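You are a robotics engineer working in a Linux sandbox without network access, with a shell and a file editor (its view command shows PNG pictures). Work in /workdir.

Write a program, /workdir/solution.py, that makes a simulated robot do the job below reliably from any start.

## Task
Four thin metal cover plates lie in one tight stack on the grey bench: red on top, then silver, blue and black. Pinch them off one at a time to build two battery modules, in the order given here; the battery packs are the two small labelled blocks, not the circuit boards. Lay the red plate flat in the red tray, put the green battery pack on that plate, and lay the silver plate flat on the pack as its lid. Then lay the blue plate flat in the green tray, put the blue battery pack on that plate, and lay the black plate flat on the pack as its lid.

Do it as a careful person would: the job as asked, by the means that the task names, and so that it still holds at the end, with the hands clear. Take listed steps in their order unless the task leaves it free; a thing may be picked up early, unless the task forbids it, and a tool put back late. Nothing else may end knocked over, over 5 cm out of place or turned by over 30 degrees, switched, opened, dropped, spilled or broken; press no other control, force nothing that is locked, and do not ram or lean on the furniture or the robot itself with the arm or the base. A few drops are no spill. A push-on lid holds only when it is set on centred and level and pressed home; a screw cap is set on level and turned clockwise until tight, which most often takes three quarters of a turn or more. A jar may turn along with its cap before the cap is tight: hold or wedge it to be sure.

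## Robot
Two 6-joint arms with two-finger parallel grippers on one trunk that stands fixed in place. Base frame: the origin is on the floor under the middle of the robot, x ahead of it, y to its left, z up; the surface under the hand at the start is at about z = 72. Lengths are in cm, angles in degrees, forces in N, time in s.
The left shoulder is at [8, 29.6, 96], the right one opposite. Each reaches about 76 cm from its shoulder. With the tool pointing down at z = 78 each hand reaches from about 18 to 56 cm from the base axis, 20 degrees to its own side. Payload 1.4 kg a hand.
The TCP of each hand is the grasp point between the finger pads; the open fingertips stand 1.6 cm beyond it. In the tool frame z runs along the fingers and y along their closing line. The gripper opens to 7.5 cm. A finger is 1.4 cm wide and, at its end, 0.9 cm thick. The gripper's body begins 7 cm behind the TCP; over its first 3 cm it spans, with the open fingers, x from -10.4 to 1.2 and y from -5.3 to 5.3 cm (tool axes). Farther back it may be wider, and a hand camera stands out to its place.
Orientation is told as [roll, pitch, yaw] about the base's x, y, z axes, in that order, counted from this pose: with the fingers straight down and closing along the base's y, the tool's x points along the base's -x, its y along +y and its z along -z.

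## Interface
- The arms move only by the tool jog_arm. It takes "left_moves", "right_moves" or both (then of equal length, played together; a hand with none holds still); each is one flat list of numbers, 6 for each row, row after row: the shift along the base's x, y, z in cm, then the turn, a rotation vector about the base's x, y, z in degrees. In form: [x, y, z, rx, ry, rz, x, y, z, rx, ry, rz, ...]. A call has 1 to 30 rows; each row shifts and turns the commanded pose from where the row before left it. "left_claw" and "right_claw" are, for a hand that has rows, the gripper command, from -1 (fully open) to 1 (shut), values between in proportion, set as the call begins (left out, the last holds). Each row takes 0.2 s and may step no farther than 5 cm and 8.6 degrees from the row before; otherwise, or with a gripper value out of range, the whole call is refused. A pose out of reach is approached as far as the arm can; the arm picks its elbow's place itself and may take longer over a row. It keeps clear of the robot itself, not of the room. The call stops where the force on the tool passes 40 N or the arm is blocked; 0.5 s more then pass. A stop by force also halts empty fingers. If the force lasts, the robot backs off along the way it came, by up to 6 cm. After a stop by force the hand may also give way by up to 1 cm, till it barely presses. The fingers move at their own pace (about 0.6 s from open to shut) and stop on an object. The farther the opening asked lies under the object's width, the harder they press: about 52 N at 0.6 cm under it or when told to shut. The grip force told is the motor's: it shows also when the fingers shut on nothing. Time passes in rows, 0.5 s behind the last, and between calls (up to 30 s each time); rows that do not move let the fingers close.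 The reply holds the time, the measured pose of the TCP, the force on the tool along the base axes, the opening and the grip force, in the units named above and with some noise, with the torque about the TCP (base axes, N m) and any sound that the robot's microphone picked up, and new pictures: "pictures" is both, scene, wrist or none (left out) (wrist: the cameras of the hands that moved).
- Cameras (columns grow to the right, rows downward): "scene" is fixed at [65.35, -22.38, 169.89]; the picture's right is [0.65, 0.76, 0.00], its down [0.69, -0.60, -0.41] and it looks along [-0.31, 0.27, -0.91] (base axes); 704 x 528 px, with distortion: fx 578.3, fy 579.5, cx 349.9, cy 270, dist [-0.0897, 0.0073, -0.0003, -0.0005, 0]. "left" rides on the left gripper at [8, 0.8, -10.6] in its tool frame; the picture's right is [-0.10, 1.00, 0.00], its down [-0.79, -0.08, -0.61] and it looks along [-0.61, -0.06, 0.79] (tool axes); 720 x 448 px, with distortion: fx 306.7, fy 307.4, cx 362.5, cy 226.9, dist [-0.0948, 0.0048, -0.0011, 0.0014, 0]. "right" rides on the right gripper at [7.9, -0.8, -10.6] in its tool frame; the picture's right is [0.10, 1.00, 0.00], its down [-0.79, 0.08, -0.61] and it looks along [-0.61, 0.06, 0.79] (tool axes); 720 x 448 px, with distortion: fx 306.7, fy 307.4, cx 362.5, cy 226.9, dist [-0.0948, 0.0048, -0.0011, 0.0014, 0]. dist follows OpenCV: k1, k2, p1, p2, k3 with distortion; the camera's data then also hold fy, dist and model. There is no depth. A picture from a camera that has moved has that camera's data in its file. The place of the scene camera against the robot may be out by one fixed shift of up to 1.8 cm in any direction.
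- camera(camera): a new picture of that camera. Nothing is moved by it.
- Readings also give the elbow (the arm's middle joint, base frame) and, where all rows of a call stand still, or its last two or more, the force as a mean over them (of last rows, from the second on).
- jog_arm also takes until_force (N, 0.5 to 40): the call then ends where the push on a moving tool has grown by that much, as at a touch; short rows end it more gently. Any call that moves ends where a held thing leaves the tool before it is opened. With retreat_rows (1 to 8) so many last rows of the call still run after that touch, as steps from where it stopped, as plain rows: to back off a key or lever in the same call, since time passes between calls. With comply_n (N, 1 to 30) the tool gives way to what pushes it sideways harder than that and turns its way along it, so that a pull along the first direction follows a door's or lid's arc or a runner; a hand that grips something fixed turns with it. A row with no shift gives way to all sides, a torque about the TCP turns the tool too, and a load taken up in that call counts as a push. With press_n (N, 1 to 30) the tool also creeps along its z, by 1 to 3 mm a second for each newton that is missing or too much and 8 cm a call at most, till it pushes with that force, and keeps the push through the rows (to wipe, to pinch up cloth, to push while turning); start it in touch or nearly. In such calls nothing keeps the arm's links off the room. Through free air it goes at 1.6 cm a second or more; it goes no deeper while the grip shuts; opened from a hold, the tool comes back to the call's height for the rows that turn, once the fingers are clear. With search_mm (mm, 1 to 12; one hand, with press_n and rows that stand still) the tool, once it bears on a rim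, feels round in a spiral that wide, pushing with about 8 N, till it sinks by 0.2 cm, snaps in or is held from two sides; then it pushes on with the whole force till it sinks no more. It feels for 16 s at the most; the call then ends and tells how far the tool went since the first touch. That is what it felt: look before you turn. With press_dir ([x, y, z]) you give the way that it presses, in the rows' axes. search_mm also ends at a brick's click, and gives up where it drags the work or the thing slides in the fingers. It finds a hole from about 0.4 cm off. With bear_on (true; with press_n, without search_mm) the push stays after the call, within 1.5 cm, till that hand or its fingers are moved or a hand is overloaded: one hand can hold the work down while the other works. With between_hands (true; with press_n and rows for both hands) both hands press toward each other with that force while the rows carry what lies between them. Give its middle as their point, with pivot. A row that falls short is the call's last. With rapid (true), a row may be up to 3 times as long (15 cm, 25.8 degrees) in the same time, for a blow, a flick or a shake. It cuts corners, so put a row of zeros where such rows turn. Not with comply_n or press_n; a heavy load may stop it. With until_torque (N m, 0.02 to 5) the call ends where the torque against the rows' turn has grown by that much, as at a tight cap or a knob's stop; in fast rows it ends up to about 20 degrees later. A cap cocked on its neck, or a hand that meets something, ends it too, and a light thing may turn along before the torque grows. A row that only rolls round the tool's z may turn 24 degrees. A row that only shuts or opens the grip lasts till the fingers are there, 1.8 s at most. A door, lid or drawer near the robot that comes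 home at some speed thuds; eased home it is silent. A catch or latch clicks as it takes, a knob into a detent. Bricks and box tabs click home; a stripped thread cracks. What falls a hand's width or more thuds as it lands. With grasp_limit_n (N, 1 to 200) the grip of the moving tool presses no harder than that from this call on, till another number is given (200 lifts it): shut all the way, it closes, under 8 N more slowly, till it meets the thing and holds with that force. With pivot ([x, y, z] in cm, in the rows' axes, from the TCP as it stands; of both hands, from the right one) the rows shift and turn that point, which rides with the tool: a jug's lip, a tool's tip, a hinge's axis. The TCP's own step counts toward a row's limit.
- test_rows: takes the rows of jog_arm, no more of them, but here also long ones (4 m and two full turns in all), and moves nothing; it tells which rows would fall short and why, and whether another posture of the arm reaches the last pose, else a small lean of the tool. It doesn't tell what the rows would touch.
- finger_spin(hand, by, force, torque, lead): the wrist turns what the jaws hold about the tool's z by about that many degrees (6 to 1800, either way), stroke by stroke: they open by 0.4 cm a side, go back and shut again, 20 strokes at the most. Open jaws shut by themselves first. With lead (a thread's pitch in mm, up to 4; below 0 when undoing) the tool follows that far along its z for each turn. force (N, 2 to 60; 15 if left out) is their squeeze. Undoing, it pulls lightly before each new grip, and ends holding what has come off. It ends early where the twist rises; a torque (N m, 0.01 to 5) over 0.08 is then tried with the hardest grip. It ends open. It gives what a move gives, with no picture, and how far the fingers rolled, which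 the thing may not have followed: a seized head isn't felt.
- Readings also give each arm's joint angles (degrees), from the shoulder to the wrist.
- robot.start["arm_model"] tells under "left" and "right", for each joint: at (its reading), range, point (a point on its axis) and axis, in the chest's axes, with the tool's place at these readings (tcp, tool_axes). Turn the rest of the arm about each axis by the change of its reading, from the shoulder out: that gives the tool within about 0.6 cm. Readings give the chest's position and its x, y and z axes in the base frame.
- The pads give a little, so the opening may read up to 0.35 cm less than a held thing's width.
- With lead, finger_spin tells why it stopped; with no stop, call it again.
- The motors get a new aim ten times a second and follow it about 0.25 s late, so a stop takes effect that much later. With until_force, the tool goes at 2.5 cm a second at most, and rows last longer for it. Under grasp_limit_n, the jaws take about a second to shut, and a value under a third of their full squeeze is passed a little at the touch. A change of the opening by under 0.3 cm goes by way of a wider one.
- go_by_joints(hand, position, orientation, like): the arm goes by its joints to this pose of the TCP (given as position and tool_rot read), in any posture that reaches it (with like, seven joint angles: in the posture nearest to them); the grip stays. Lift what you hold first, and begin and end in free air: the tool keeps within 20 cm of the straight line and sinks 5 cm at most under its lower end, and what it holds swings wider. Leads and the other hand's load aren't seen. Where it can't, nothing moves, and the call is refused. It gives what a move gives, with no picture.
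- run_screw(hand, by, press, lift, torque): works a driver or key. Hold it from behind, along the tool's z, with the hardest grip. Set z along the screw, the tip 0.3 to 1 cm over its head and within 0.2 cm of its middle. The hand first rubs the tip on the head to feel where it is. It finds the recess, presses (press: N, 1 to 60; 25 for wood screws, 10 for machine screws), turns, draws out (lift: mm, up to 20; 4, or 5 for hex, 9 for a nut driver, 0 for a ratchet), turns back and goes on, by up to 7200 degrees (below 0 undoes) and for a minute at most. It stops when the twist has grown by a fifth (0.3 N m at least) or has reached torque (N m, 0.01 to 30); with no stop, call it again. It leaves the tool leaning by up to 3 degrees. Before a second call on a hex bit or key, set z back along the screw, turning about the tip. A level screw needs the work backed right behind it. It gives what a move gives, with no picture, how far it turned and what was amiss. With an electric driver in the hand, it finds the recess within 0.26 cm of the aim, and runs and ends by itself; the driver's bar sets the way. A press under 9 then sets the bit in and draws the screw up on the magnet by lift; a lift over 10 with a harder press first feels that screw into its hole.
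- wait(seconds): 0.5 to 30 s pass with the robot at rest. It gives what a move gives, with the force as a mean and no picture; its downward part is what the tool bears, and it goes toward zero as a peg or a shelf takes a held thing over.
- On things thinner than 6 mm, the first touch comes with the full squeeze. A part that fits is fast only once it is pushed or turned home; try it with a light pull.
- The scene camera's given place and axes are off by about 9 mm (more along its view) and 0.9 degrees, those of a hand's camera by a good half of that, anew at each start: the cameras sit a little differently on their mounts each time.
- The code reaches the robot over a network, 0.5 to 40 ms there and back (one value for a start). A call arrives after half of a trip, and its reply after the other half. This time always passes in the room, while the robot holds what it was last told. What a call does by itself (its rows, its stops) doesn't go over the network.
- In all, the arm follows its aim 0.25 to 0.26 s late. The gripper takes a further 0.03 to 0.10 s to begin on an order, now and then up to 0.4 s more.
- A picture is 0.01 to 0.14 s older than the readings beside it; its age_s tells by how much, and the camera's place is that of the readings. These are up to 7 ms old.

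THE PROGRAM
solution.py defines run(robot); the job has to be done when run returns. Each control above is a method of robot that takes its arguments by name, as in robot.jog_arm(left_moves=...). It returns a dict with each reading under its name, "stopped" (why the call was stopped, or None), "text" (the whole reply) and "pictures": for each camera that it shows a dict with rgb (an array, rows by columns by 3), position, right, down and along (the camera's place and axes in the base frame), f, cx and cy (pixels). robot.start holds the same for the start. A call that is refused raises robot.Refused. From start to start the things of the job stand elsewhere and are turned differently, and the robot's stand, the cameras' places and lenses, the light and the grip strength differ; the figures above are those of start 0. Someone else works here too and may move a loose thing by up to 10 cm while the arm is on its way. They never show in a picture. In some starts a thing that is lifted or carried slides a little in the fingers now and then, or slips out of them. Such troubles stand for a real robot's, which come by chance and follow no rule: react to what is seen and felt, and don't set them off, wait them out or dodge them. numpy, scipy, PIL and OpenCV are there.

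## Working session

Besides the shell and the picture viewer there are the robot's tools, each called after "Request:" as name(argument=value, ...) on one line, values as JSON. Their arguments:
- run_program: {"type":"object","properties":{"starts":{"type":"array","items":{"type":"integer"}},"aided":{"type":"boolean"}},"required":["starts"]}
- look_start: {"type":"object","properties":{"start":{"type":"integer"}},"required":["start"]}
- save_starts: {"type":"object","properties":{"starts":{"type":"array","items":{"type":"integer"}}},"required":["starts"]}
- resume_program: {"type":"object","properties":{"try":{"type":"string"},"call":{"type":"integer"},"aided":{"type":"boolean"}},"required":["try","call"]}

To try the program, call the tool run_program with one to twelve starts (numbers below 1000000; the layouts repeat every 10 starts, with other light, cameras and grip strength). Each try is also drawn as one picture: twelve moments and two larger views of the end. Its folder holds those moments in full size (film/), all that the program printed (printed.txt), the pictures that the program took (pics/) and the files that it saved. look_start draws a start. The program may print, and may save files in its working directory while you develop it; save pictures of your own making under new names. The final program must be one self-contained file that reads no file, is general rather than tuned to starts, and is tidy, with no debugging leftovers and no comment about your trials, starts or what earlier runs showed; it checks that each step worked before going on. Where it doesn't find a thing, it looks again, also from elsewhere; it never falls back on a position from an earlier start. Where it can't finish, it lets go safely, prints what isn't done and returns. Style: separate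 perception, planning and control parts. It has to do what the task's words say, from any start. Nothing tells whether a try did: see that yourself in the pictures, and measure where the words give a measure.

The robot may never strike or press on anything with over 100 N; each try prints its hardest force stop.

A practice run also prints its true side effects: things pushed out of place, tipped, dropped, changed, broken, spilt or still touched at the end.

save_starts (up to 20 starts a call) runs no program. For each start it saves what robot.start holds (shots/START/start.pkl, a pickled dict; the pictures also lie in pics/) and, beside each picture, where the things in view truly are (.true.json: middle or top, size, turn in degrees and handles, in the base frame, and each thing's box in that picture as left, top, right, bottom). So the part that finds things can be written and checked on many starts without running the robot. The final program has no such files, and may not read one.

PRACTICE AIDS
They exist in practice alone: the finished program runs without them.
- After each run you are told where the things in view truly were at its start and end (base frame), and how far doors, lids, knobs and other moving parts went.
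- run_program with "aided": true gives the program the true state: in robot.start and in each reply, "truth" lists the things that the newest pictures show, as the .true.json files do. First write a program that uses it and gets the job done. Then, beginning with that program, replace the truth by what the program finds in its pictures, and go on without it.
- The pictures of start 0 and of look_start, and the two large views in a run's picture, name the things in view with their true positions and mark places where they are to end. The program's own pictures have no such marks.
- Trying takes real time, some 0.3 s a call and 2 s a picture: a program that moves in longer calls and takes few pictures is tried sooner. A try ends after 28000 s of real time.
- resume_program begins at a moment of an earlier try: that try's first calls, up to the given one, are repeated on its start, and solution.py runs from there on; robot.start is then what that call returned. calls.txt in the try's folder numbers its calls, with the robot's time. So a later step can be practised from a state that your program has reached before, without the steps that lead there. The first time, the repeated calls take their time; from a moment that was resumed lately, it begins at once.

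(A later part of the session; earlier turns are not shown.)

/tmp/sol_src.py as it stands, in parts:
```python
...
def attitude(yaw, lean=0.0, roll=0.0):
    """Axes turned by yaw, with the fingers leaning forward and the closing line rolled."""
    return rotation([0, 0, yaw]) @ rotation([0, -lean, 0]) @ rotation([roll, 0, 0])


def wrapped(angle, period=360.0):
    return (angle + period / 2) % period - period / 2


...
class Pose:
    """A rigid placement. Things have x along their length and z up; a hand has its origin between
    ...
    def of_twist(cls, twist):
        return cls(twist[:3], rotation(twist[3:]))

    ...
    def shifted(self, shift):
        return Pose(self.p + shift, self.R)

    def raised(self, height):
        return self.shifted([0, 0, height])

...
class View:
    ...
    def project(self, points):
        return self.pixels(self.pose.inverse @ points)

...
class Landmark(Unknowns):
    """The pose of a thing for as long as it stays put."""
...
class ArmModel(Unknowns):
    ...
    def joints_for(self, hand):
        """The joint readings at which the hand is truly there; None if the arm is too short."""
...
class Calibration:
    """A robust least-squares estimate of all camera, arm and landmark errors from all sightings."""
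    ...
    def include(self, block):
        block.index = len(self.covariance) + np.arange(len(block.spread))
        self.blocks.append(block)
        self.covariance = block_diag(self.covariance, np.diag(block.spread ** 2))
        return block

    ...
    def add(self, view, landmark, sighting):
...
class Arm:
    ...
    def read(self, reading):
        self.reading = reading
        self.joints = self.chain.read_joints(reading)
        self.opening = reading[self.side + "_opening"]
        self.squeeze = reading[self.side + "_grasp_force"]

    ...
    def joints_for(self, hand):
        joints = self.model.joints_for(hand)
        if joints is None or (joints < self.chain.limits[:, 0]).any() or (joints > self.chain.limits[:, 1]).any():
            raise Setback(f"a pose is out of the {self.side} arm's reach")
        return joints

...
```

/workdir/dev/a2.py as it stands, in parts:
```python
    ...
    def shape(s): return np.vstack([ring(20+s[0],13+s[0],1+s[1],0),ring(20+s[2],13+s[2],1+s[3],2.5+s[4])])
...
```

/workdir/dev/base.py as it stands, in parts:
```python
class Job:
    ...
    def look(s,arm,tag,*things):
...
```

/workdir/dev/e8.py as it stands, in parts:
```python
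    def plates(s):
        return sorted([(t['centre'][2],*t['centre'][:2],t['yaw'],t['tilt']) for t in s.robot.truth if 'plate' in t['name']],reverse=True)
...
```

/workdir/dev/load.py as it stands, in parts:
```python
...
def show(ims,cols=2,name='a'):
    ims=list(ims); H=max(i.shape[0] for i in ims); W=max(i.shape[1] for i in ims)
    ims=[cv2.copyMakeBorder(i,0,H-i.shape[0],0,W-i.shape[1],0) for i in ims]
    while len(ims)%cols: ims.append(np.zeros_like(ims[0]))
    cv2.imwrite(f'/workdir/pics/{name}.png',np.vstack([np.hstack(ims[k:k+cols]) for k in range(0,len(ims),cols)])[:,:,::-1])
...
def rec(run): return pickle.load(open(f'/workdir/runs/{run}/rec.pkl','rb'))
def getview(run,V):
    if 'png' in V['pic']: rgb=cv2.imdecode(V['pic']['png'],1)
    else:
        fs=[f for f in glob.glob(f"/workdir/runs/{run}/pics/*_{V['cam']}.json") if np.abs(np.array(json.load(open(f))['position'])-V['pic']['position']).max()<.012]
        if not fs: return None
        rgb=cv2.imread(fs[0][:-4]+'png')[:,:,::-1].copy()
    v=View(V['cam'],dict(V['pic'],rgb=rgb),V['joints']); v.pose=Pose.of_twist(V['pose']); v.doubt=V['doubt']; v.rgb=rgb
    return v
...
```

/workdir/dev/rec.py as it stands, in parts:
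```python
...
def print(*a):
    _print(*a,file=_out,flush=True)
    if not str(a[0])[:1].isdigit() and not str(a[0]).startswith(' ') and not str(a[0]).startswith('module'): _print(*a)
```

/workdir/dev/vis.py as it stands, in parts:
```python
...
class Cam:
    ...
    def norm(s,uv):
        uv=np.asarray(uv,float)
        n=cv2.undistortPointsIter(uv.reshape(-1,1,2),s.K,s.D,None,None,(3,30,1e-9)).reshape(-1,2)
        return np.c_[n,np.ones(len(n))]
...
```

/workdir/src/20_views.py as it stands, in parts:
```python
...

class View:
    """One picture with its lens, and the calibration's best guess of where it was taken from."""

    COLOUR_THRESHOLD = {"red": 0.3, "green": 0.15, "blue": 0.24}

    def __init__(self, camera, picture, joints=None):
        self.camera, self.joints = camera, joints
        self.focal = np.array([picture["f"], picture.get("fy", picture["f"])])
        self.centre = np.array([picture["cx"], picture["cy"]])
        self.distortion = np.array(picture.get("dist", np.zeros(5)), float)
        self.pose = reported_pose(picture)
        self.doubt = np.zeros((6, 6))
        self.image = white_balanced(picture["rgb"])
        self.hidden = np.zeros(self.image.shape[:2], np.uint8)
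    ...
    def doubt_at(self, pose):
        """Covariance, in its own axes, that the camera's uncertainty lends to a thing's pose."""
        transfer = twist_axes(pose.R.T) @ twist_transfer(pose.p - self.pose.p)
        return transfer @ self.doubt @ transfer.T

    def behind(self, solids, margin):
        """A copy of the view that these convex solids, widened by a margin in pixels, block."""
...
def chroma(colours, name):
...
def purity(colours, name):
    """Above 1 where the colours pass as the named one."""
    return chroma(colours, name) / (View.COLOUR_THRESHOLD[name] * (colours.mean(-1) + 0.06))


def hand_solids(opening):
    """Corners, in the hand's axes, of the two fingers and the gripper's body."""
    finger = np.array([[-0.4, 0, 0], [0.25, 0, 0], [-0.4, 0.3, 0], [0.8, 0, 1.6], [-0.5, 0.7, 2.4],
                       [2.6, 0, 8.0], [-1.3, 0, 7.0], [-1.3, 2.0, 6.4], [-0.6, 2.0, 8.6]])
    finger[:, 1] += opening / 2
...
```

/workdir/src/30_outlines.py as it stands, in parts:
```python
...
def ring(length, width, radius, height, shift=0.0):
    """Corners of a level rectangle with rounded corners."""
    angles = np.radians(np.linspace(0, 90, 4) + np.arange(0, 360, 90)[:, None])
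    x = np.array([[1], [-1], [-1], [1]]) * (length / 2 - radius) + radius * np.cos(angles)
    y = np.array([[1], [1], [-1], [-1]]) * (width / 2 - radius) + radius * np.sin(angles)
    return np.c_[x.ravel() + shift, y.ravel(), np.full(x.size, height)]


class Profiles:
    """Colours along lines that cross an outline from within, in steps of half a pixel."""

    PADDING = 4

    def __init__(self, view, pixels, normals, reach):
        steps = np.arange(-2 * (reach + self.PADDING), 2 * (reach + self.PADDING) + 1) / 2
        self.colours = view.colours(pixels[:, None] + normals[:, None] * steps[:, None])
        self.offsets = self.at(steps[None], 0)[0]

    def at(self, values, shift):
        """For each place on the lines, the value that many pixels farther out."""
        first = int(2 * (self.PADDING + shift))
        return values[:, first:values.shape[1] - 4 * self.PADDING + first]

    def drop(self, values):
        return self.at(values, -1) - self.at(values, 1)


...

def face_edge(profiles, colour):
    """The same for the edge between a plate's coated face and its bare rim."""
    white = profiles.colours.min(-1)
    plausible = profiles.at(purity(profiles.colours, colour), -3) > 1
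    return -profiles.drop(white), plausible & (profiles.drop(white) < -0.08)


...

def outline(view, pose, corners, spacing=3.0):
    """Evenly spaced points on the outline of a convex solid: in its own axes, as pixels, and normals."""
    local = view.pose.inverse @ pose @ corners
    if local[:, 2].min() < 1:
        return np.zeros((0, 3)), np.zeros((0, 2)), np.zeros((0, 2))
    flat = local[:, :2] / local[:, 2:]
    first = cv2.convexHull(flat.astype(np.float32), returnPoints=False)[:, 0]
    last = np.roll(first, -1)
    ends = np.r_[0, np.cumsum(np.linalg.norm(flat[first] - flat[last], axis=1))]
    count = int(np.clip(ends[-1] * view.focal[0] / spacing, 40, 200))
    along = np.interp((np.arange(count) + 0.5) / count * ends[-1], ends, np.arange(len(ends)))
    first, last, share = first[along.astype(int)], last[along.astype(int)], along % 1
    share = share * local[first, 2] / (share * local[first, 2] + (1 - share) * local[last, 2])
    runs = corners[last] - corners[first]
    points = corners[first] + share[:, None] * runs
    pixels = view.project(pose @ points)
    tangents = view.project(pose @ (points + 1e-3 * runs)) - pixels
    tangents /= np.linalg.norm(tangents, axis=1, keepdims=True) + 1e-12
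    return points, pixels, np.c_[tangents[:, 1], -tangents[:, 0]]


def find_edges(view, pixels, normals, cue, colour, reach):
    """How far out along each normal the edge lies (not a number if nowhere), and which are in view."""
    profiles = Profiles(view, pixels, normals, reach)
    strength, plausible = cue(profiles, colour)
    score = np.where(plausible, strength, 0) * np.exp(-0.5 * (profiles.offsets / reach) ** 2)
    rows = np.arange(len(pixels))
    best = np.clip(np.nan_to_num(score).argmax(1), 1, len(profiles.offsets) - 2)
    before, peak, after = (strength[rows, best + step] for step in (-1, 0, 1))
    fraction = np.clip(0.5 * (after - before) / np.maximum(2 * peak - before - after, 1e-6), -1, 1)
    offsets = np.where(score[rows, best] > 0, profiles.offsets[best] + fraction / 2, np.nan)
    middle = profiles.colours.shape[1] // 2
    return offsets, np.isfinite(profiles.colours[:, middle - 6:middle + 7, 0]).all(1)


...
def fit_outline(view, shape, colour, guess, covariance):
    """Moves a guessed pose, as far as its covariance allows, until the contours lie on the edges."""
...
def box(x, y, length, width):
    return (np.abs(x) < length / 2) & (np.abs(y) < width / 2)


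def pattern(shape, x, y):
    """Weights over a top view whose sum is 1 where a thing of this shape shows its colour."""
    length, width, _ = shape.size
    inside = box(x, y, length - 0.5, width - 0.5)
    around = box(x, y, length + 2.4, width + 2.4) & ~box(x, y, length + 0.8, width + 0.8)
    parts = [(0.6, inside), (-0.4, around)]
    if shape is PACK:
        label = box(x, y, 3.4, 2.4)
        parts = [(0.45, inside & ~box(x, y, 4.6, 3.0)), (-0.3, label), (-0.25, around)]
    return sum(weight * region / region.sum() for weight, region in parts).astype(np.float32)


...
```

View /workdir/pics/a.png

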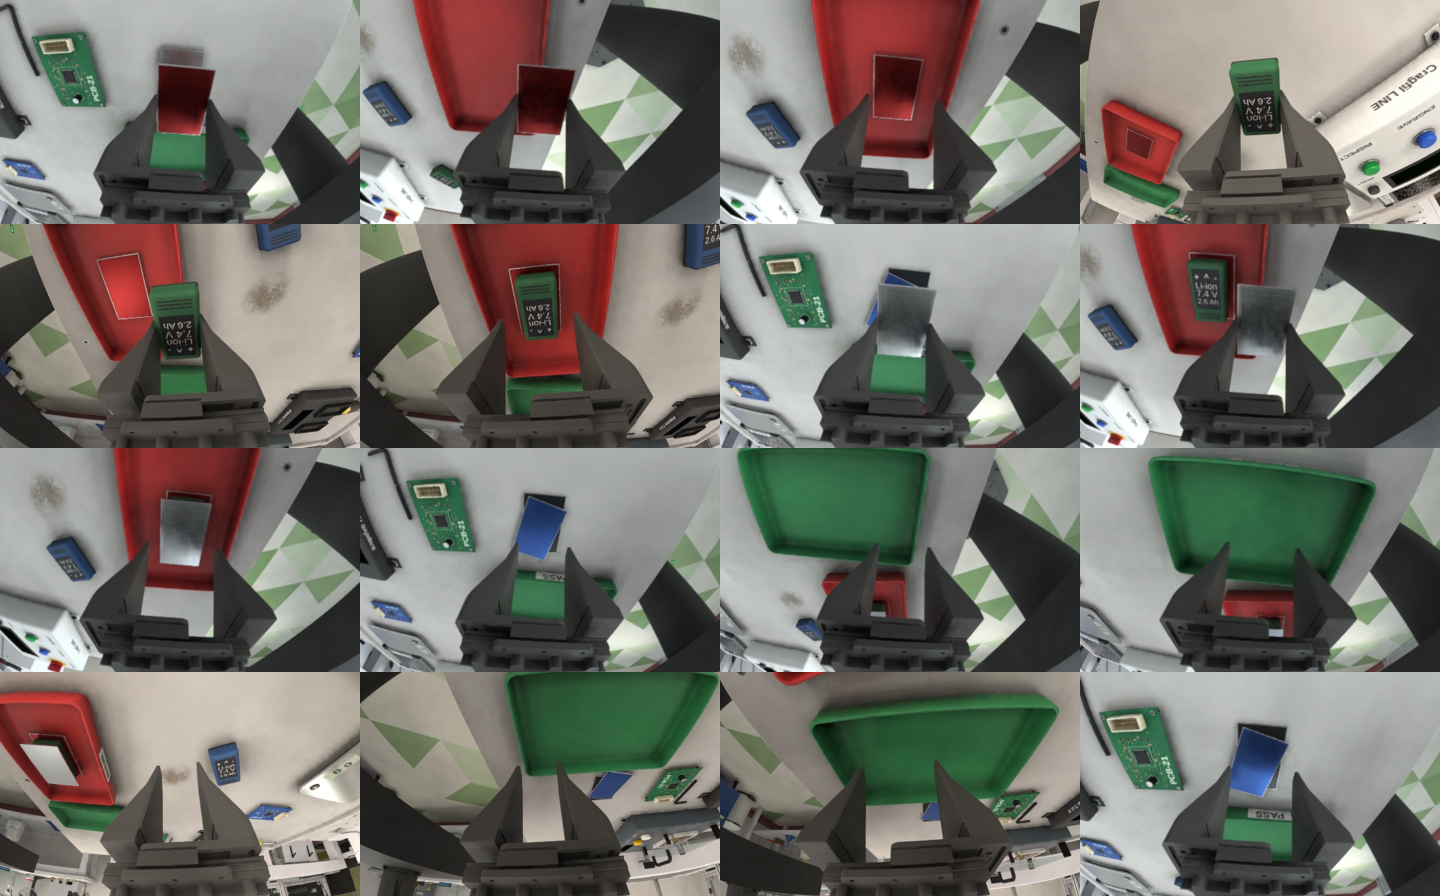

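```bash
cd /workdir/dev; python - <<'EOF'
from load import *
ims=[]
for run in ('006_start4','006_start3','006_start0','006_start2','012_start5','012_start8'):
    R=rec(run)
    for V in R['views']:
        if V['tag'] in('pick2','pick6') and 'pack' in V['focus'][0]:
            v=getview(run,V)
            if v is None: continue
            P=Pose.of_twist(V['things'][V['focus'][0]])
            g=np.dstack([*np.meshgrid(np.arange(-4.5,4.5,.025),np.arange(-2.5,2.5,.025)),np.full((200,360),2.2)])
            im=cv2.remap(v.rgb,v.project(P@g).astype(np.float32),None,cv2.INTER_CUBIC); im=np.clip(im*1.5,0,255).astype(np.uint8)
            im[:6,20::40]=255; im[20::40,:6]=255; im[-6:,20::40]=255; ims.append(im)
print(len(ims)); ims=ims[:12]
R=rec('006_start4')
for V in R['views']:
    if V['tag']=='placed7' and 'blue' in V['focus'][0]:
        v=getview('006_start4',V); P=Pose.of_twist(V['things']['green tray'])
        for z in (2.5,.4):
            g=np.dstack([*np.meshgrid(np.arange(3,12,.025),np.arange(3,8,.025)),np.full((200,360),z)])
            im=cv2.remap(v.rgb,v.project(P@(g*[1,1,1])).astype(np.float32),None,cv2.INTER_CUBIC); im=np.clip(im*1.5,0,255).astype(np.uint8); im[:6,::40]=255; im[::40,:6]=255; ims.append(im)
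show(ims,4)
EOF
```

```text
14
```

View /workdir/pics/a.png

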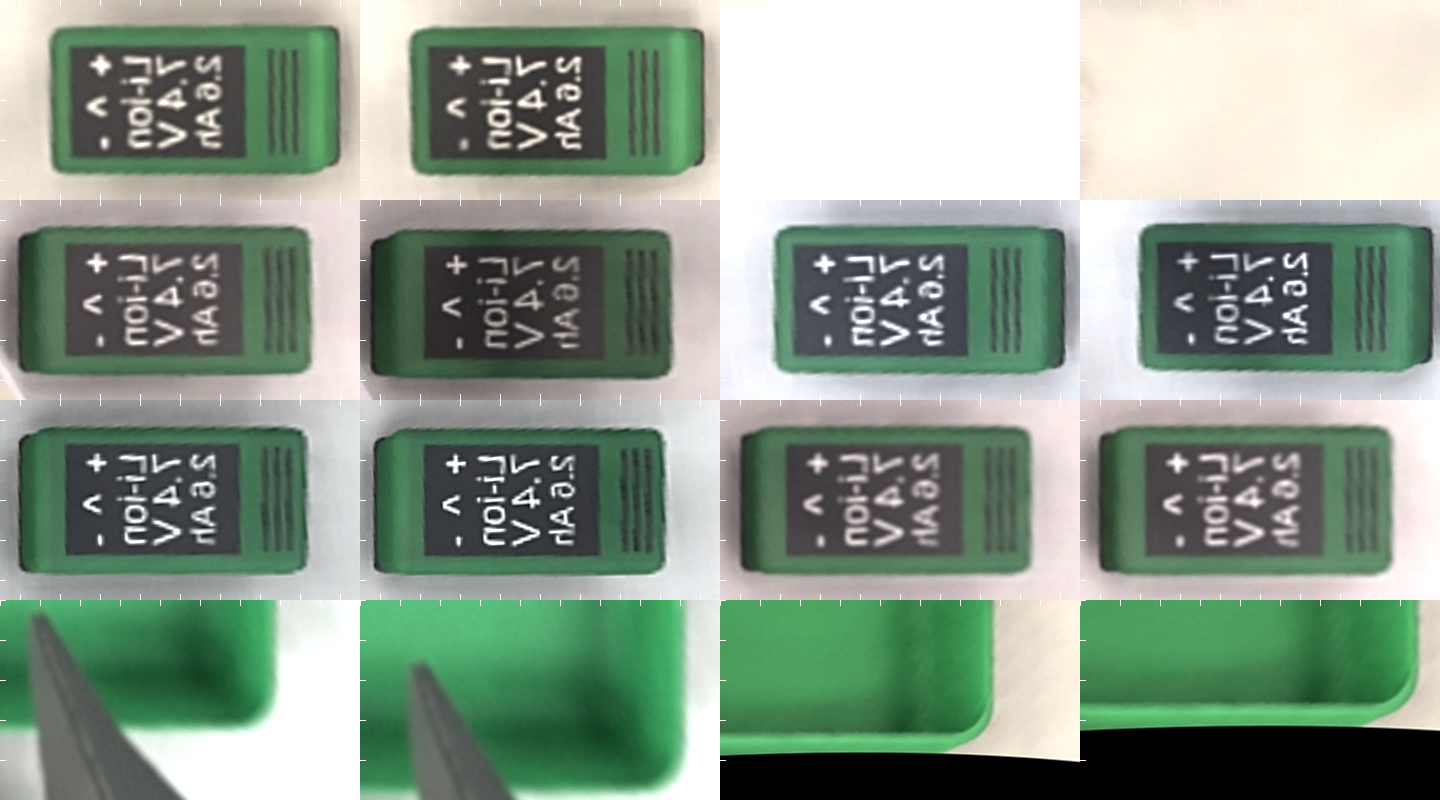

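```bash
cd /workdir; cat > src/00_head.py <<'EOF'
"""Builds two battery modules from a tight stack of four thin cover plates.

Perception fits the outlines of the known things to the pictures and, from the same fits,
calibrates the soft arms and the cameras. Planning chooses grips, places and routes that the arms
reach. Control moves an arm against its joint friction. The job does each step, looks whether it
worked, and redoes what did not. Lengths are in cm, angles in degrees, forces in N.
"""

from copy import copy
from dataclasses import dataclass
from itertools import product

import cv2
import numpy as np
from scipy.linalg import block_diag
from scipy.spatial.transform import Rotation

SIDES = ("left", "right")
BENCH_Z = 72.0
BENCH_AREA = np.array([[20.0, 76.0], [-48.0, 52.0]])
CARRY_Z = BENCH_Z + 4.4
TIP_BEYOND_TCP = 1.6
FULL_OPENING = 7.5
TRAY_FLOOR = 0.4
TRAY_INSIDE = (18.8, 11.8)
EOF
python - <<'EOF'
s=open('/workdir/src/20_views.py').read()
s=s.replace('''    COLOUR_THRESHOLD = {"red": 0.3, "green": 0.15, "blue": 0.24}

''','')
s=s.replace('''    """Above 1 where the colours pass as the named one."""
    return chroma(colours, name) / (View.COLOUR_THRESHOLD[name] * (colours.mean(-1) + 0.06))
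''','''    """Above 1 where the colours pass as the named one."""
    light = colours.mean(-1)
    if name in GREYS:
        darkest, lightest = GREYS[name]
        neutral = 2 - np.ptp(colours, axis=-1) / (0.25 * light + 0.05)
        return np.minimum(neutral, 1 + 5 * np.minimum(light - darkest, lightest - light))
    return chroma(colours, name) / (LEAST_CHROMA[name] * (light + 0.06))
''')
s=s.replace('''class View:''','''LEAST_CHROMA = {"red": 0.3, "green": 0.15, "blue": 0.24}
GREYS = {"silver": (0.25, 9.0), "black": (-1.0, 0.62)}


class View:''')
open('/workdir/src/20_views.py','w').write(s)

s=open('/workdir/src/30_outlines.py').read()
a=s.index('def face_edge'); b=s.index('def outline(')
s=s[:a]+'''def label_edge(profiles, colour):
    """The same for the edge of a dark label on a coloured ground."""
    values, pure = chroma(profiles.colours, colour), purity(profiles.colours, colour)
    plausible = (profiles.at(pure, 2) > 1) & (profiles.at(values, -2) < 0.5 * profiles.at(values, 2))
    return -profiles.drop(values), plausible & (profiles.drop(values) < -0.02)


def face_edge(profiles, colour):
    """The same for the first sharp change, of whatever colour, at which a plate's smooth face ends."""
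    colours = cv2.blur(profiles.colours, (1, 3))
    change = np.linalg.norm(np.roll(colours, -2, 1) - np.roll(colours, 2, 1), axis=2)
    step, roughness = profiles.at(change, 0), np.maximum(profiles.at(change, -3), profiles.at(change, -4))
    plausible = (profiles.at(purity(colours, colour), -3) > 1) & (step > 2 * roughness + 0.04)
    return step, plausible & (step >= profiles.at(change, -0.5)) & (step >= profiles.at(change, 0.5))


@dataclass(frozen=True, eq=False)
class Shape:
    """A kind of thing: its size, the convex contours that show, and the turns that change its look."""

    size: tuple
    contours: tuple
    turns: tuple = (0,)

    @property
    def body(self):
        length, width, height = self.size
        return np.vstack([ring(length, width, 0.05, 0.0), ring(length, width, 0.05, height)])

    def footprint(self, margin=0.0, spacing=0.3):
        """A grid of points on the underside."""
        xs, ys = (np.linspace(-extent / 2 - margin, extent / 2 + margin, int(extent / spacing) + 2)
                  for extent in self.size[:2])
        return np.array(list(product(xs, ys, [0.0])))


TRAY = Shape((20.0, 13.0, 2.5),
             ((np.vstack([ring(19.67, 12.67, 0.9, 0.0), ring(20.0, 13.0, 1.0, 2.2)]), colour_edge),))
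PACK = Shape((7.0, 3.8, 2.2),
             ((np.vstack([ring(6.9, 3.7, 0.3, 0.65), ring(6.9, 3.7, 0.3, 2.05)]), colour_edge),
              (ring(4.35, 2.8, 0.02, 2.2, shift=0.6), label_edge)), turns=(0, 180))
PLATE = Shape((8.0, 5.0, 0.2), ((ring(7.7, 4.75, 0.05, 0.2), face_edge),))


'''+s[b:]
s=s.replace('''    PADDING = 4
''','''    PADDING = 5
''')
s=s.replace("score = np.where(plausible, strength, 0) * np.exp","score = np.where(plausible, np.sqrt(np.abs(strength)), 0) * np.exp")
a=s.index('def pattern')
s=s[:a]+'''def patterns(shape, x, y):
    """Weights, over a top view of the shape, for its colour, for edges along y, and for any edge."""
    length, width, _ = shape.size
    inside = box(x, y, length - 0.5, width - 0.5)
    around = box(x, y, length + 2.4, width + 2.4) & ~box(x, y, length + 0.8, width + 0.8)
    parts = [[(0.6, inside), (-0.4, around)]]
    if shape is PACK:
        parts = [[(0.45, inside & ~box(x, y, 4.6, 3.0)), (-0.3, box(x, y, 3.4, 2.4)), (-0.25, around)]]
    if shape is PLATE:
        ends = box(np.abs(x) - length / 2 + 0.1, y, 0.5, width - 0.8)
        sides = box(x, np.abs(y) - width / 2 + 0.1, length - 0.8, 0.5)
        face = box(x, y, length - 1.6, width - 1.6)
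        parts = [[(0.4, inside), (-0.1, around)], [(0.3, ends), (-0.3, sides)], [(-0.3, face)]]
    return [sum(weight * region / region.sum() for weight, region in part).astype(np.float32) for part in parts]


def edge_map(colours):
    """Sharp edges as complex numbers of a size up to 1, whose angle is twice that of the edge's normal."""
    smooth = cv2.GaussianBlur(colours, (3, 3), 0)
    gradients = cv2.Sobel(smooth, -1, 1, 0) + 1j * cv2.Sobel(smooth, -1, 0, 1)
    squares = np.nan_to_num((gradients ** 2).sum(2) / 64)
    squares = cv2.blur(squares.real, (5, 5)) + 1j * cv2.blur(squares.imag, (5, 5))
    return squares / (np.abs(squares) + 0.035 ** 2)


def search(view, shape, colour, height, area, count):
    """Scores and poses at which a level thing at that height is likeliest to be, within an area."""
    cell = 0.5 if shape is TRAY else 0.24
    half = int((np.hypot(*shape.size[:2]) / 2 + 2) / cell)
    xs, ys = (np.arange(low - half * cell, high + half * cell, cell / 2) for low, high in area)
    grid = np.dstack([*np.meshgrid(xs, ys), np.full((len(ys), len(xs)), height + 0.8 * shape.size[2])])
    colours = view.colours(view.project(grid))
    match = np.nan_to_num(np.clip(2 * (purity(colours, colour) - 1), -1, 1))[::2, ::2]
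    edges = edge_map(colours)[::2, ::2]
    u, v = np.meshgrid(*[np.arange(-half, half + 1) * cell] * 2)
    yaws, scores = np.arange(0, 180, 7.5), []
    for turn in np.exp(-1j * np.radians(yaws)):
        local = (u + 1j * v) * turn
        features = match, (edges * turn ** 2).real, np.abs(edges)
        scores.append(sum(cv2.filter2D(feature.astype(np.float32), -1, weights)
                          for feature, weights in zip(features, patterns(shape, local.real, local.imag))))
    scores, grid = np.array(scores)[:, half:-half, half:-half], grid[::2, ::2][half:-half, half:-half]
    found = []
    for _ in range(count):
        yaw, row, column = best = np.unravel_index(scores.argmax(), scores.shape)
        if scores[best] > 0.25:
            found.append((scores[best], Pose.level(*grid[row, column, :2], height, yaws[yaw])))
        scores[:, np.linalg.norm(grid - grid[row, column], axis=2) < 0.5 * shape.size[1]] = 0
    return found
'''
open('/workdir/src/30_outlines.py','w').write(s)
EOF
cat > src/50_world.py <<'EOF'


# ---------------------------------------------------------------------------
# Perception: what lies where
# ---------------------------------------------------------------------------

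def area_around(points, margin):
    """The part of the bench within a margin of these points."""
    places = np.reshape(points, (-1, 3))[:, :2]
    return np.clip(np.c_[places.min(0) - margin, places.max(0) + margin], BENCH_AREA[:, :1], BENCH_AREA[:, 1:])


@dataclass(eq=False)
class Thing:
    """A tray, pack or plate. A thing can only lie on those of a lower layer, which were there before."""

    name: str
    shape: Shape
    colour: str
    layer: int
    landmark: Landmark = None
    whereabouts: np.ndarray = None

    @property
    def pose(self):
        """Its origin is the middle of its underside."""
        return self.landmark.pose

    def heights(self, points):
        """Height of its upper side over or under these points; that of the bench where it is not."""
        pose, (length, width, height) = self.pose, self.shape.size
        local = pose.inverse @ points
        climb = (height - local[..., 2]) / pose.R[2, 2]
        x, y, _ = np.moveaxis(local + climb[..., None] * pose.R[2], -1, 0)
        heights = np.where(box(x, y, length, width), points[..., 2] + climb, BENCH_Z)
        return np.where(box(x, y, *TRAY_INSIDE), BENCH_Z + TRAY_FLOOR, heights) if self.shape is TRAY else heights

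    def lies_over(self, other):
        points = self.pose @ self.shape.footprint(-0.2, spacing=0.8)
        return self.layer > other.layer and (other.heights(points) > BENCH_Z).any()

    def solids_before(self, camera, other):
        """Those of its parts that may hide the other thing from a camera at this point."""
        if self.shape is not TRAY:
            return [self.pose @ self.shape.body] if self.lies_over(other) else []
        walls = []
        for axis, sign in product((0, 1), (-1, 1)):
            eye, target = (sign * (self.pose.inverse @ point)[axis] - TRAY_INSIDE[axis] / 2
                           for point in (camera, other.pose.p))
            if eye * target < 0 and other.shape is not TRAY and other.pose.p[2] < BENCH_Z + 0.9:
                wall = TRAY.body
                wall[:, axis] = sign * np.maximum(sign * wall[:, axis], TRAY_INSIDE[axis] / 2)
                walls.append(self.pose @ wall)
        return walls


class World:
    """The things of the job as last seen, and the ground that they make for one another."""

    FLAT = np.array([20.0, 20.0, 0.03, 0.2, 0.2, 60.0])
    TILTED = np.array([20.0, 20.0, 0.6, 12.0, 12.0, 60.0])
    NEARBY = np.array([0.4, 0.4, np.inf, np.inf, np.inf, 4.0])
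    TILTS = np.tan(np.radians([2, 4, 7, 10, 14, 18, 23, 28, 34, 41]))
    SLOPES = np.array(list(product(np.r_[0, TILTS, -TILTS], repeat=2)))

    def __init__(self, start):
        self.calibration = Calibration(start)
        self.trays = {colour: Thing(colour + " tray", TRAY, colour, 0) for colour in ("red", "green")}
        self.packs = {colour: Thing(colour + " pack", PACK, colour, 1) for colour in ("green", "blue")}
        self.plates = {colour: Thing(colour + " plate", PLATE, colour, layer)
                       for colour, layer in (("red", 5), ("silver", 4), ("blue", 3), ("black", 2))}
        self.things = [*self.trays.values(), *self.packs.values(), *self.plates.values()]

    @property
    def known(self):
        return [thing for thing in self.things if thing.landmark]

    def load(self, thing):
        """What lies on or in the thing."""
        return [other for other in self.known if other.lies_over(thing)]

    def supports(self, thing):
        """What lies under the thing, from the top down."""
        return sorted(filter(thing.lies_over, self.known), key=lambda other: -other.layer)

    def ground(self, points, layer=np.inf, without=None):
        """Height, at these points, of the bench and of what lies on it beneath a layer."""
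        things = [thing for thing in self.known if thing.layer < layer and thing is not without]
        return np.max([np.full(points.shape[:-1], BENCH_Z)] + [thing.heights(points) for thing in things], axis=0)

    def rest(self, thing, pose):
        """How the thing comes to lie on the ground, with its middle and heading as in this pose."""
        level, grid = Pose.level(*pose.p[:2], BENCH_Z, pose.yaw), thing.shape.footprint(-0.1)
        heights = (self.ground(level @ grid, thing.layer) - self.SLOPES @ grid[:, :2].T).max(1)
        best = np.argmin(heights + 0.3 * np.linalg.norm(self.SLOPES, axis=1))
        pitch, roll = np.degrees(np.arctan(self.SLOPES[best]))
        return Pose([*pose.p[:2], heights[best]], attitude(pose.yaw, pitch, roll))

    def spread(self, pose):
        return self.FLAT if pose.tilt < 3 else self.TILTED

    def put(self, thing, pose):
        """Takes the thing to be about at this pose."""
        thing.landmark = self.calibration.include(Landmark(pose, np.minimum(self.spread(pose), self.NEARBY)))

    def lose(self, thing, points, margin):
        """Takes the thing to be anywhere around these points."""
        thing.landmark, thing.whereabouts = None, area_around(points, margin)

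    def lift(self, thing):
        """Takes the thing off the ground; wherever it comes down, it is on top."""
        thing.landmark, thing.layer = None, 1 + max(other.layer for other in self.things)

    def unblocked(self, view, thing):
        solids = [solid for other in self.known for solid in other.solids_before(view.pose.p, thing)]
        return view.behind(solids, 2)

    def track(self, view, thing):
        """Fits the thing where it is expected; tells whether it is there, or None if that is not in view."""
        view = self.unblocked(view, thing)
        if share_in_view(view, thing.shape, thing.pose) < 0.4:
            return None
        doubt = self.calibration.doubt(view, thing.landmark)
        seen = fit_outline(view, thing.shape, thing.colour, thing.pose, doubt)
        if seen is None or seen.support < 0.6 or seen.surprise > 25:
            return False
        self.calibration.add(view, thing.landmark, seen)
        return True

    def fit(self, view, thing, guess):
        """Fits the thing as it would come to lie near a guessed pose."""
        for _ in range(2):
            start = self.rest(thing, guess)
            doubt = view.doubt_at(start) + np.diag(np.minimum(self.spread(start), 1.5 * self.NEARBY)) ** 2
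            seen = fit_outline(view, thing.shape, thing.colour, start, doubt)
            if seen is None:
                return None
            guess = seen.pose
            rest = self.rest(thing, guess)
            if np.linalg.norm((rest.inverse @ guess).twist / self.spread(rest)) < 3 + seen.surprise ** 0.5:
                return seen
        return None

    def seek(self, view, thing, area):
        """Searches an area of the view for the thing, lying flat or leaning; tells whether it is found."""
        raise NotImplementedError
EOF
```

```text
(no output)
```

```bash
cd /workdir; python - <<'EOF'
s=open('/workdir/src/30_outlines.py').read()
s=s.replace('''@dataclass
class Sighting:''','''def share_in_view(view, shape, pose):
    """The share of a thing's outline that nothing would hide."""
    pixels = outline(view, pose, shape.contours[0][0])[1]
    return np.isfinite(view.colours(pixels[None])[0, :, 0]).mean() if len(pixels) else 0.0


@dataclass
class Sighting:''')
open('/workdir/src/30_outlines.py','w').write(s)
EOF
cat > src/50_world.py <<'EOF'


# ---------------------------------------------------------------------------
# Perception: what lies where
# ---------------------------------------------------------------------------

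def area_around(points, margin):
    """The part of the bench within a margin of these points."""
    places = np.clip(np.reshape(points, (-1, 3))[:, :2], *BENCH_AREA.T)
    return np.clip([places.min(0) - margin, places.max(0) + margin], *BENCH_AREA.T).T


class Thing:
    """A tray, pack or plate. It can only lie on things of a lower layer, which were there before it."""

    def __init__(self, colour, shape, layer, stacked_on=()):
        self.colour, self.shape, self.layer, self.stacked_on = colour, shape, layer, stacked_on
        self.landmark = None
        self.whereabouts = BENCH_AREA

    def __str__(self):
        return f"the {self.colour} {self.shape.name}"

    @property
    def known(self):
        return self.whereabouts is None

    @property
    def pose(self):
        """Its origin is the middle of its underside."""
        return self.landmark.pose

    def heights(self, points):
        """Height of its upper side over or under these points; that of the bench where it is not."""
        pose, (length, width, height) = self.pose, self.shape.size
        local = pose.inverse @ points
        climb = (height - local[..., 2]) / pose.R[2, 2]
        x, y, _ = np.moveaxis(local + climb[..., None] * pose.R[2], -1, 0)
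        heights = np.where(box(x, y, length, width), points[..., 2] + climb, BENCH_Z)
        return np.where(box(x, y, *TRAY_INSIDE), BENCH_Z + TRAY_FLOOR, heights) if self.shape is TRAY else heights

    def lies_over(self, other):
        points = self.pose @ self.shape.footprint(-0.3, spacing=0.8)
        return self.layer > other.layer and (other.heights(points) > BENCH_Z).any()

    def walls_between(self, first, second):
        """Corners of those walls of this tray that have the two points on different sides."""
        walls = []
        for axis, sign in product((0, 1), (-1, 1)):
            beyond = sign * (self.pose.inverse @ [first, second])[:, axis] - TRAY_INSIDE[axis] / 2
            if beyond.prod() < 0:
                wall = TRAY.body
                wall[:, axis] = sign * np.maximum(sign * wall[:, axis], TRAY_INSIDE[axis] / 2)
                walls.append(self.pose @ wall)
        return walls


@dataclass
class Finding:
    """A pose that explains a picture, how well it does, and whether it takes a stack to lie beneath."""

    merit: float
    pose: Pose
    sighting: Sighting
    stacked: bool


class World:
    """The things of the job as last seen, and the ground that they make for one another."""

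    FLAT = np.array([20.0, 20.0, 0.03, 0.2, 0.2, 60.0])
    TILTED = np.array([20.0, 20.0, 0.6, 12.0, 12.0, 60.0])
    NEARBY = np.array([0.4, 0.4, np.inf, np.inf, np.inf, 4.0])
    TILTS = np.tan(np.radians([2, 4, 7, 10, 14, 18, 23, 28, 34, 41]))
    SLOPES = np.array(list(product(np.r_[0, TILTS, -TILTS], repeat=2)))
    NUDGES = [Pose(attitude(heading) @ [1.3, 0, 0]).turned(turn)
              for heading, turn in product(range(0, 360, 60), (-10, 10))]

    def __init__(self, start):
        self.calibration = Calibration(start)
        self.trays = {colour: Thing(colour, TRAY, 0) for colour in ("red", "green")}
        self.packs = {colour: Thing(colour, PACK, 1) for colour in ("green", "blue")}
        self.plates = {}
        for layer, colour in enumerate(("black", "blue", "silver", "red"), 2):
            self.plates[colour] = Thing(colour, PLATE, layer, list(self.plates.values()))
        self.things = [*self.trays.values(), *self.packs.values(), *self.plates.values()]

    @property
    def known(self):
        return [thing for thing in self.things if thing.known]

    def load(self, thing):
        """What lies on or in the thing."""
        return [other for other in self.known if other.lies_over(thing)]

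    def ground(self, points, layer=np.inf, without=None):
        """Height, at these points, of the bench and of what lies on it beneath a layer."""
        things = [thing for thing in self.known if thing.layer < layer and thing is not without]
        return np.max([np.full(points.shape[:-1], BENCH_Z)] + [thing.heights(points) for thing in things], axis=0)

    def gap(self, thing, pose, margin):
        """The least height of the thing's underside, widened by a margin, over the ground."""
        points = pose @ thing.shape.footprint(margin)
        return (points[:, 2] - self.ground(points, thing.layer)).min()

    def rest(self, thing, pose):
        """How the thing comes to lie on the ground, with its middle and heading as in this pose."""
        level, grid = Pose.level(*pose.p[:2], BENCH_Z, pose.yaw), thing.shape.footprint(-0.3)
        heights = (self.ground(level @ grid, thing.layer) - self.SLOPES @ grid[:, :2].T).max(1)
        best = np.argmin(heights + 0.15 * np.linalg.norm(self.SLOPES, axis=1))
        pitch, roll = np.degrees(np.arctan(self.SLOPES[best]))
        return Pose([*pose.p[:2], heights[best]], attitude(pose.yaw, pitch, roll))

    def in_place(self, thing, under):
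        """Whether the thing lies flat within a tray, or flat and square on another thing."""
        offset = under.pose.inverse @ thing.pose
        if under.shape is TRAY:
            x, y, _ = (offset @ ring(thing.shape.size[0], thing.shape.size[1] + 1.8, 0.05, 0)).T
            placed, height = box(x, y, *TRAY_INSIDE).all(), TRAY_FLOOR
        else:
            placed = np.linalg.norm(offset.p[:2]) < 0.7 and abs(wrapped(offset.yaw, 180)) < 8
            height = under.shape.size[2]
        return placed and offset.tilt < 3 and abs(offset.p[2] - height) < 0.17

    def spread(self, pose):
        return self.FLAT if pose.tilt < 3 else self.TILTED

    def put(self, thing, pose, nearby=NEARBY):
        """Takes the thing to be about at this pose."""
        thing.landmark = self.calibration.include(Landmark(pose, np.minimum(self.spread(pose), nearby)))
        thing.whereabouts = None

    def lift(self, thing):
        """Takes the thing off the ground; wherever it comes down, it is on top."""
        thing.whereabouts = area_around(thing.pose.p, 8)
        thing.landmark, thing.stacked_on = None, ()
        thing.layer = 1 + max(other.layer for other in self.things)

    def unblocked(self, view, thing, pose):
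        """The view without what may hide the thing at this pose."""
        solids = [other.pose @ other.shape.body for other in self.known if other.layer > thing.layer]
        if thing.shape is not TRAY and pose.p[2] < BENCH_Z + 0.9:
            solids += [wall for tray in self.trays.values() if tray.known and tray.pose.distance(pose) < 18
                       for wall in tray.walls_between(view.pose.p, pose.p)]
        return view.behind(solids, 2)

    def track(self, view, thing):
        """Fits the thing where it is expected; tells whether it is there, or None if that is out of view."""
        clear = self.unblocked(view, thing, thing.pose)
        if share_in_view(clear, thing.shape, thing.pose) < 0.3:
            return None
        doubt = self.calibration.doubt(view, thing.landmark)
        seen = fit_outline(clear, thing.shape, thing.colour, thing.pose, doubt)
        if seen is None or seen.support < 0.62 or seen.surprise > 25:
            return False
        self.calibration.add(view, thing.landmark, seen)
        return True

    def fit(self, view, thing, guess, stacked):
        """Fits the thing as it could lie, on the ground or on its stack, while it looks as in the guess."""
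        ray = guess.p - view.pose.p
        height = BENCH_Z + PLATE.size[2] * len(thing.stacked_on) if stacked else self.rest(thing, guess).p[2]
        start = guess.shifted(ray * (height - guess.p[2]) / ray[2])
        start = start if stacked else self.rest(thing, start)
        doubt = view.doubt_at(start) + np.diag(np.minimum(self.spread(start), 1.5 * self.NEARBY)) ** 2
        seen = fit_outline(self.unblocked(view, thing, start), thing.shape, thing.colour, start, doubt)
        if seen is None or seen.visible < 0.45:
            return None
        tilted = start.tilt >= 3
        pose = seen.pose if tilted else Pose(np.r_[seen.pose.p[:2], start.p[2]], start.R).turned(seen.pose.yaw - start.yaw)
        play = 0.6 if tilted else 0.15
        if not stacked and (self.gap(thing, pose, -0.6) < -play or self.gap(thing, pose, 0.3) > play):
            return None
        for other in self.plates.values():
            alike = other is not thing and other.colour in GREYS and thing.colour in GREYS
            if alike and other.known and other.pose.distance(pose) < 2 and not self.load(other):
                return None
        return Finding(seen.support * seen.visible ** 0.3 + 0.05 * stacked - 0.06 * tilted, pose, seen, stacked)

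    def best_fit(self, view, thing, guesses):
        ways = product(guesses, thing.shape.turns, {False, bool(thing.stacked_on)})
        findings = [self.fit(view, thing, guess.turned(turn), stacked) for guess, turn, stacked in ways]
        return max(filter(None, findings), key=lambda finding: finding.merit, default=None)

    def seek(self, view, thing, area):
        """Searches an area of the view for the thing, lying flat or leaning; tells whether it is found."""
        levels = BENCH_Z + np.array([0.0] if thing.shape is TRAY else [0.3, 1.4, 2.6])
        scored = [found for level in levels for found in search(view, thing.shape, thing.colour, level, area, 3)]
        guesses = [pose for _, pose in sorted(scored, key=lambda found: -found[0])]
        best = self.best_fit(view, thing, guesses)
        if thing.shape is not TRAY and (best is None or best.merit < 0.8):
            nudged = [guess @ nudge for guess in guesses[:3] for nudge in self.NUDGES]
            best = self.best_fit(view, thing, guesses + nudged)
        if best is None or best.merit < 0.62:
            return False
        self.relocate(thing, best)
        self.calibration.add(view, thing.landmark, best.sighting)
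        return True

    def relocate(self, thing, finding):
        """Puts the thing where it was found, along with what lay on it and the stack that it lies on."""
        pose = finding.pose
        if thing.landmark:
            if thing.shape is not PACK and abs(wrapped(pose.yaw - thing.pose.yaw)) > 90:
                pose = pose.turned(180)
            for other in self.load(thing):
                self.put(other, pose @ thing.pose.inverse @ other.pose)
        if finding.stacked and not all(plate.known and plate.pose.distance(pose) < 2.5 for plate in thing.stacked_on):
            for level, plate in enumerate(thing.stacked_on):
                self.put(plate, Pose.level(*pose.p[:2], BENCH_Z + level * PLATE.size[2], pose.yaw))
        self.put(thing, finding.pose, nearby=np.inf)

    def update(self, view, thing):
        """Looks for the thing where it was and around there; tells whether it is seen."""
        return self.track(view, thing) or self.seek(view, thing, area_around(thing.pose.p, 13))

    def face_shows(self, view, plate):
        """Whether what is in view of the plate's face has its colour."""
        colours = view.colours(view.project(plate.pose @ plate.shape.footprint(-0.4))[None])[0]
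        colours = colours[np.isfinite(colours[:, 0])]
        return len(colours) < 10 or np.mean(purity(colours, plate.colour) > 1) > 0.3

    def bare(self, view, point, radius):
        """Whether there is nothing but the bench around this point."""
        offsets = np.array(list(product(*[np.linspace(-radius, radius, 25)] * 2, [0.0])))
        points = point + offsets[np.linalg.norm(offsets, axis=1) <= radius]
        colours = view.colours(view.project(points)[None])[0]
        plain = (np.abs(colours - np.median(colours, axis=0)).max(1) < 0.22) & (purity(colours, "silver") > 1)
        return plain.mean() > 0.99 and np.median(colours) > 0.6 and (self.ground(points) == BENCH_Z).all()
EOF
cat > src/60_planning.py <<'EOF'


# ---------------------------------------------------------------------------
# Planning
# ---------------------------------------------------------------------------

@dataclass
class Grip:
    """A way to take a thing across its width: the hand, in the thing's axes, as it closes and as it holds."""

    side: str
    closing: Pose
    holding: Pose
    shallow: bool
    cost: float = 0.0
    spin: float = 0.0


class Planner:
    """Chooses grips, places, viewpoints and routes that the arms reach without strain."""

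    RELAY_COST = 9.0
    PINCH_DEPTH = 0.11
    HAND_CORNERS = np.array([[x, y, z] for (x, z), y in product(((10.4, 8.6), (-10.5, 10.0)), (-4.0, 4.0))])

    def __init__(self, world):
        self.world, self.models = world, world.calibration.models

    def strain(self, side, hand):
        """How near this pose is to the ends of the arm's reach (infinite beyond), and the wrist's spin."""
        model = self.models[side]
        joints = model.joints_for(hand)
        if joints is None or not 29 < joints[2] < 150:
            return np.inf, 0.0
        if (joints < model.chain.limits[:, 0] + 4).any() or (joints > model.chain.limits[:, 1] - 4).any():
            return np.inf, 0.0
        return (max(0, 50 - joints[2]) / 18) ** 2 + (max(0, abs(joints[5]) - 95) / 20) ** 2, joints[5]

    def column_strain(self, side, hand):
        """The same for coming down to this pose from above."""
        strain, spin = self.strain(side, hand)
        return (strain if np.isinf(strain) else max(strain, self.strain(side, hand.raised(6))[0])), spin

    def has_room(self, thing, hand):
        """Whether the opened hand, at this pose by the thing, is clear of all else."""
        inner, outer = thing.shape.size[1] / 2, thing.shape.opening / 2
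        layers = ((0.0, -0.4, 0.3, outer + 0.55), (0.9, -0.9, 1.1, outer + 0.8), (2.2, -1.0, 1.4, outer + 1.0))
        points = hand @ np.array([[x, sign * y, z] for z, back, front, reach in layers for x, y, sign in
                                  product(np.linspace(back, front, 5), np.arange(reach, inner, -0.3), (-1, 1))])
        clear = points[:, 2] > self.world.ground(points, thing.layer + 0.5 * (thing.shape is PACK), thing) - 0.12
        return clear.all() and (hand @ self.HAND_CORNERS)[:, 2].min() > BENCH_Z + 3.5

    def ways_to_grip(self, shape, rolls=True):
        """Every grip on a thing of this shape, for no arm as yet, with what its awkwardness costs."""
        if shape is PLATE:
            ways = [(Pose([0, 0, shape.size[2] - depth], attitude(0, lean)) @ Pose([0.25 * bool(lean), 0, 0]),
                     0, depth == self.PINCH_DEPTH, (lean / 6) ** 2)
                    for depth, lean in product((0.65, self.PINCH_DEPTH), (0, 7, 14))]
        else:
            ways = [(Pose([0.8 * np.tan(np.radians(lean)), 0, 0.65 + lean / 150], attitude(0, lean)),
                     roll, False, (lean / 16) ** 2 + abs(roll) / 3)
                    for lean, roll in product((0, 8, 16, 24, 31), (0, 7, -7, 14, -14, 21, -21) if rolls else (0,))]
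        for (holding, roll, shallow, cost), turn in product(ways, (Pose(), Pose().turned(180))):
            closing = holding.raised(2.2 * np.sin(np.radians(abs(roll)))) @ Pose(R=attitude(0, 0, roll))
            yield Grip(None, turn @ closing, turn @ holding, shallow, cost + 0.3 * shallow)

    def grips(self, thing, pose, rolls=True):
        """The grips with which the arms can take the thing from this pose, the easiest first."""
        grips = []
        for grip in self.ways_to_grip(thing.shape, rolls):
            hand = pose @ grip.closing
            reaches = [(side, *self.column_strain(side, hand)) for side in SIDES]
            reaches = [reach for reach in reaches if np.isfinite(reach[1])]
            deep_enough = grip.shallow or thing.shape is PACK or self.has_room(thing, hand.raised(-0.4))
            if reaches and deep_enough and self.has_room(thing, hand):
                grips += [replace(grip, side=side, cost=grip.cost + strain, spin=spin) for side, strain, spin in reaches]
        return sorted(grips, key=lambda grip: grip.cost)

    def facing(self, grip, goal):
        """The cost of bringing a held thing to the goal the easier way round, and the goal turned that way."""
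        options = []
        for turned in (goal, goal.turned(180)):
            strain, spin = self.column_strain(grip.side, turned @ grip.holding)
            options.append((strain + abs(spin - grip.spin) / 200, turned))
        return min(options, key=lambda option: option[0])

    def transfer(self, grips, goal, limit=np.inf):
        """The cost, under a limit, of the best of these grips for bringing a thing to the goal, and that grip."""
        best, tried = (limit, None), set()
        for grip in grips:
            key = grip.side, grip.holding.p.tobytes(), grip.holding.R.tobytes()
            if grip.cost < best[0] and key not in tried:
                tried.add(key)
                cost = grip.cost + self.facing(grip, goal)[0]
                best = (cost, grip) if cost < best[0] else best
        return best

    def module_place(self, tray, parts):
        """The pose in the tray at which the parts, each given with its grips, are stacked most easily."""
        places = [((along / 4) ** 2 + (across / 1.8) ** 2 + (0.8 if yaw % 90 else 0),
                   tray.pose @ Pose.level(along, across, TRAY_FLOOR, yaw))
                  for along, across, yaw in product((0, 2, -2, 4.3, -4.3), (0, 1.4, -1.4), range(0, 180, 15))]
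        plate, best, lowest = parts[0][0], None, np.inf
        for cost, place in sorted(places, key=lambda option: option[0]):
            if cost >= lowest:
                break
            room = np.vstack([place @ PLATE.footprint(0.8), place @ ring(2.0, PLATE.opening + 2.2, 0.05, 0.0)])
            if np.abs(self.world.ground(room, without=plate) - place.p[2]).max() > 0.15:
                continue
            goal = place
            for thing, grips in parts:
                direct, grip = self.transfer(grips, goal, min(self.RELAY_COST, lowest - cost))
                cost += direct
                if grip is None and cost < lowest:
                    cost += self.transfer(self.grips(thing, goal, rolls=False), goal)[0]
                goal = goal.raised(thing.shape.size[2])
            if cost < lowest:
                best, lowest = place, cost
        return best

    def spare_place(self, view, thing, grips, near, onward=None):
        """A bare spot of the bench, and a grip for it, from which an arm can bring the thing on to a goal."""
        points = [np.array([x, y, BENCH_Z]) for x, y in product(range(24, 57, 3), range(-42, 43, 3))]
        best, lowest = (None, None), np.inf
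        for detour, point in sorted(((np.linalg.norm(point - near) / 10, point) for point in points),
                                    key=lambda option: option[0]):
            if detour < lowest and self.world.bare(view, point, 5.5):
                for spot in (Pose(point, attitude(yaw)) for yaw in (0, 45, 90, 135)):
                    cost, grip = self.transfer(grips, spot, lowest - detour)
                    if grip and onward:
                        cost += self.transfer(self.grips(thing, spot, rolls=False), onward, self.RELAY_COST)[0]
                    if grip and detour + cost < lowest:
                        best, lowest = (spot, grip), detour + cost
        return best

    def drag(self, thing):
        """The arm, and the poses from which to which its fingertips slide the thing to where it can be gripped."""
        pose, best, lowest = thing.pose, None, np.inf
        reach = np.array(thing.shape.size[:2]) / 2 - 1.2
        for distance, heading in product((2.0, 3.5, 5.0, 7.0, 9.0), range(0, 360, 30)):
            way = attitude(heading)[:, 0]
            stations = [self.world.rest(thing, pose.shifted(way * part)) for part in np.arange(0, distance + 0.1, 0.5)]
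            cost, end = distance / 4 + stations[-1].tilt / 4, stations[-1]
            if cost >= lowest or np.diff([station.p[2] for station in stations]).max() > 0.12:
                continue
            lead = (way + 10 * pose.R[:, 2]) @ pose.R
            tip = pose @ [*(lead[:2] / np.abs(lead[:2] / reach).max()), thing.shape.size[2]]
            ...
EOF
```

```text
(no output)
```

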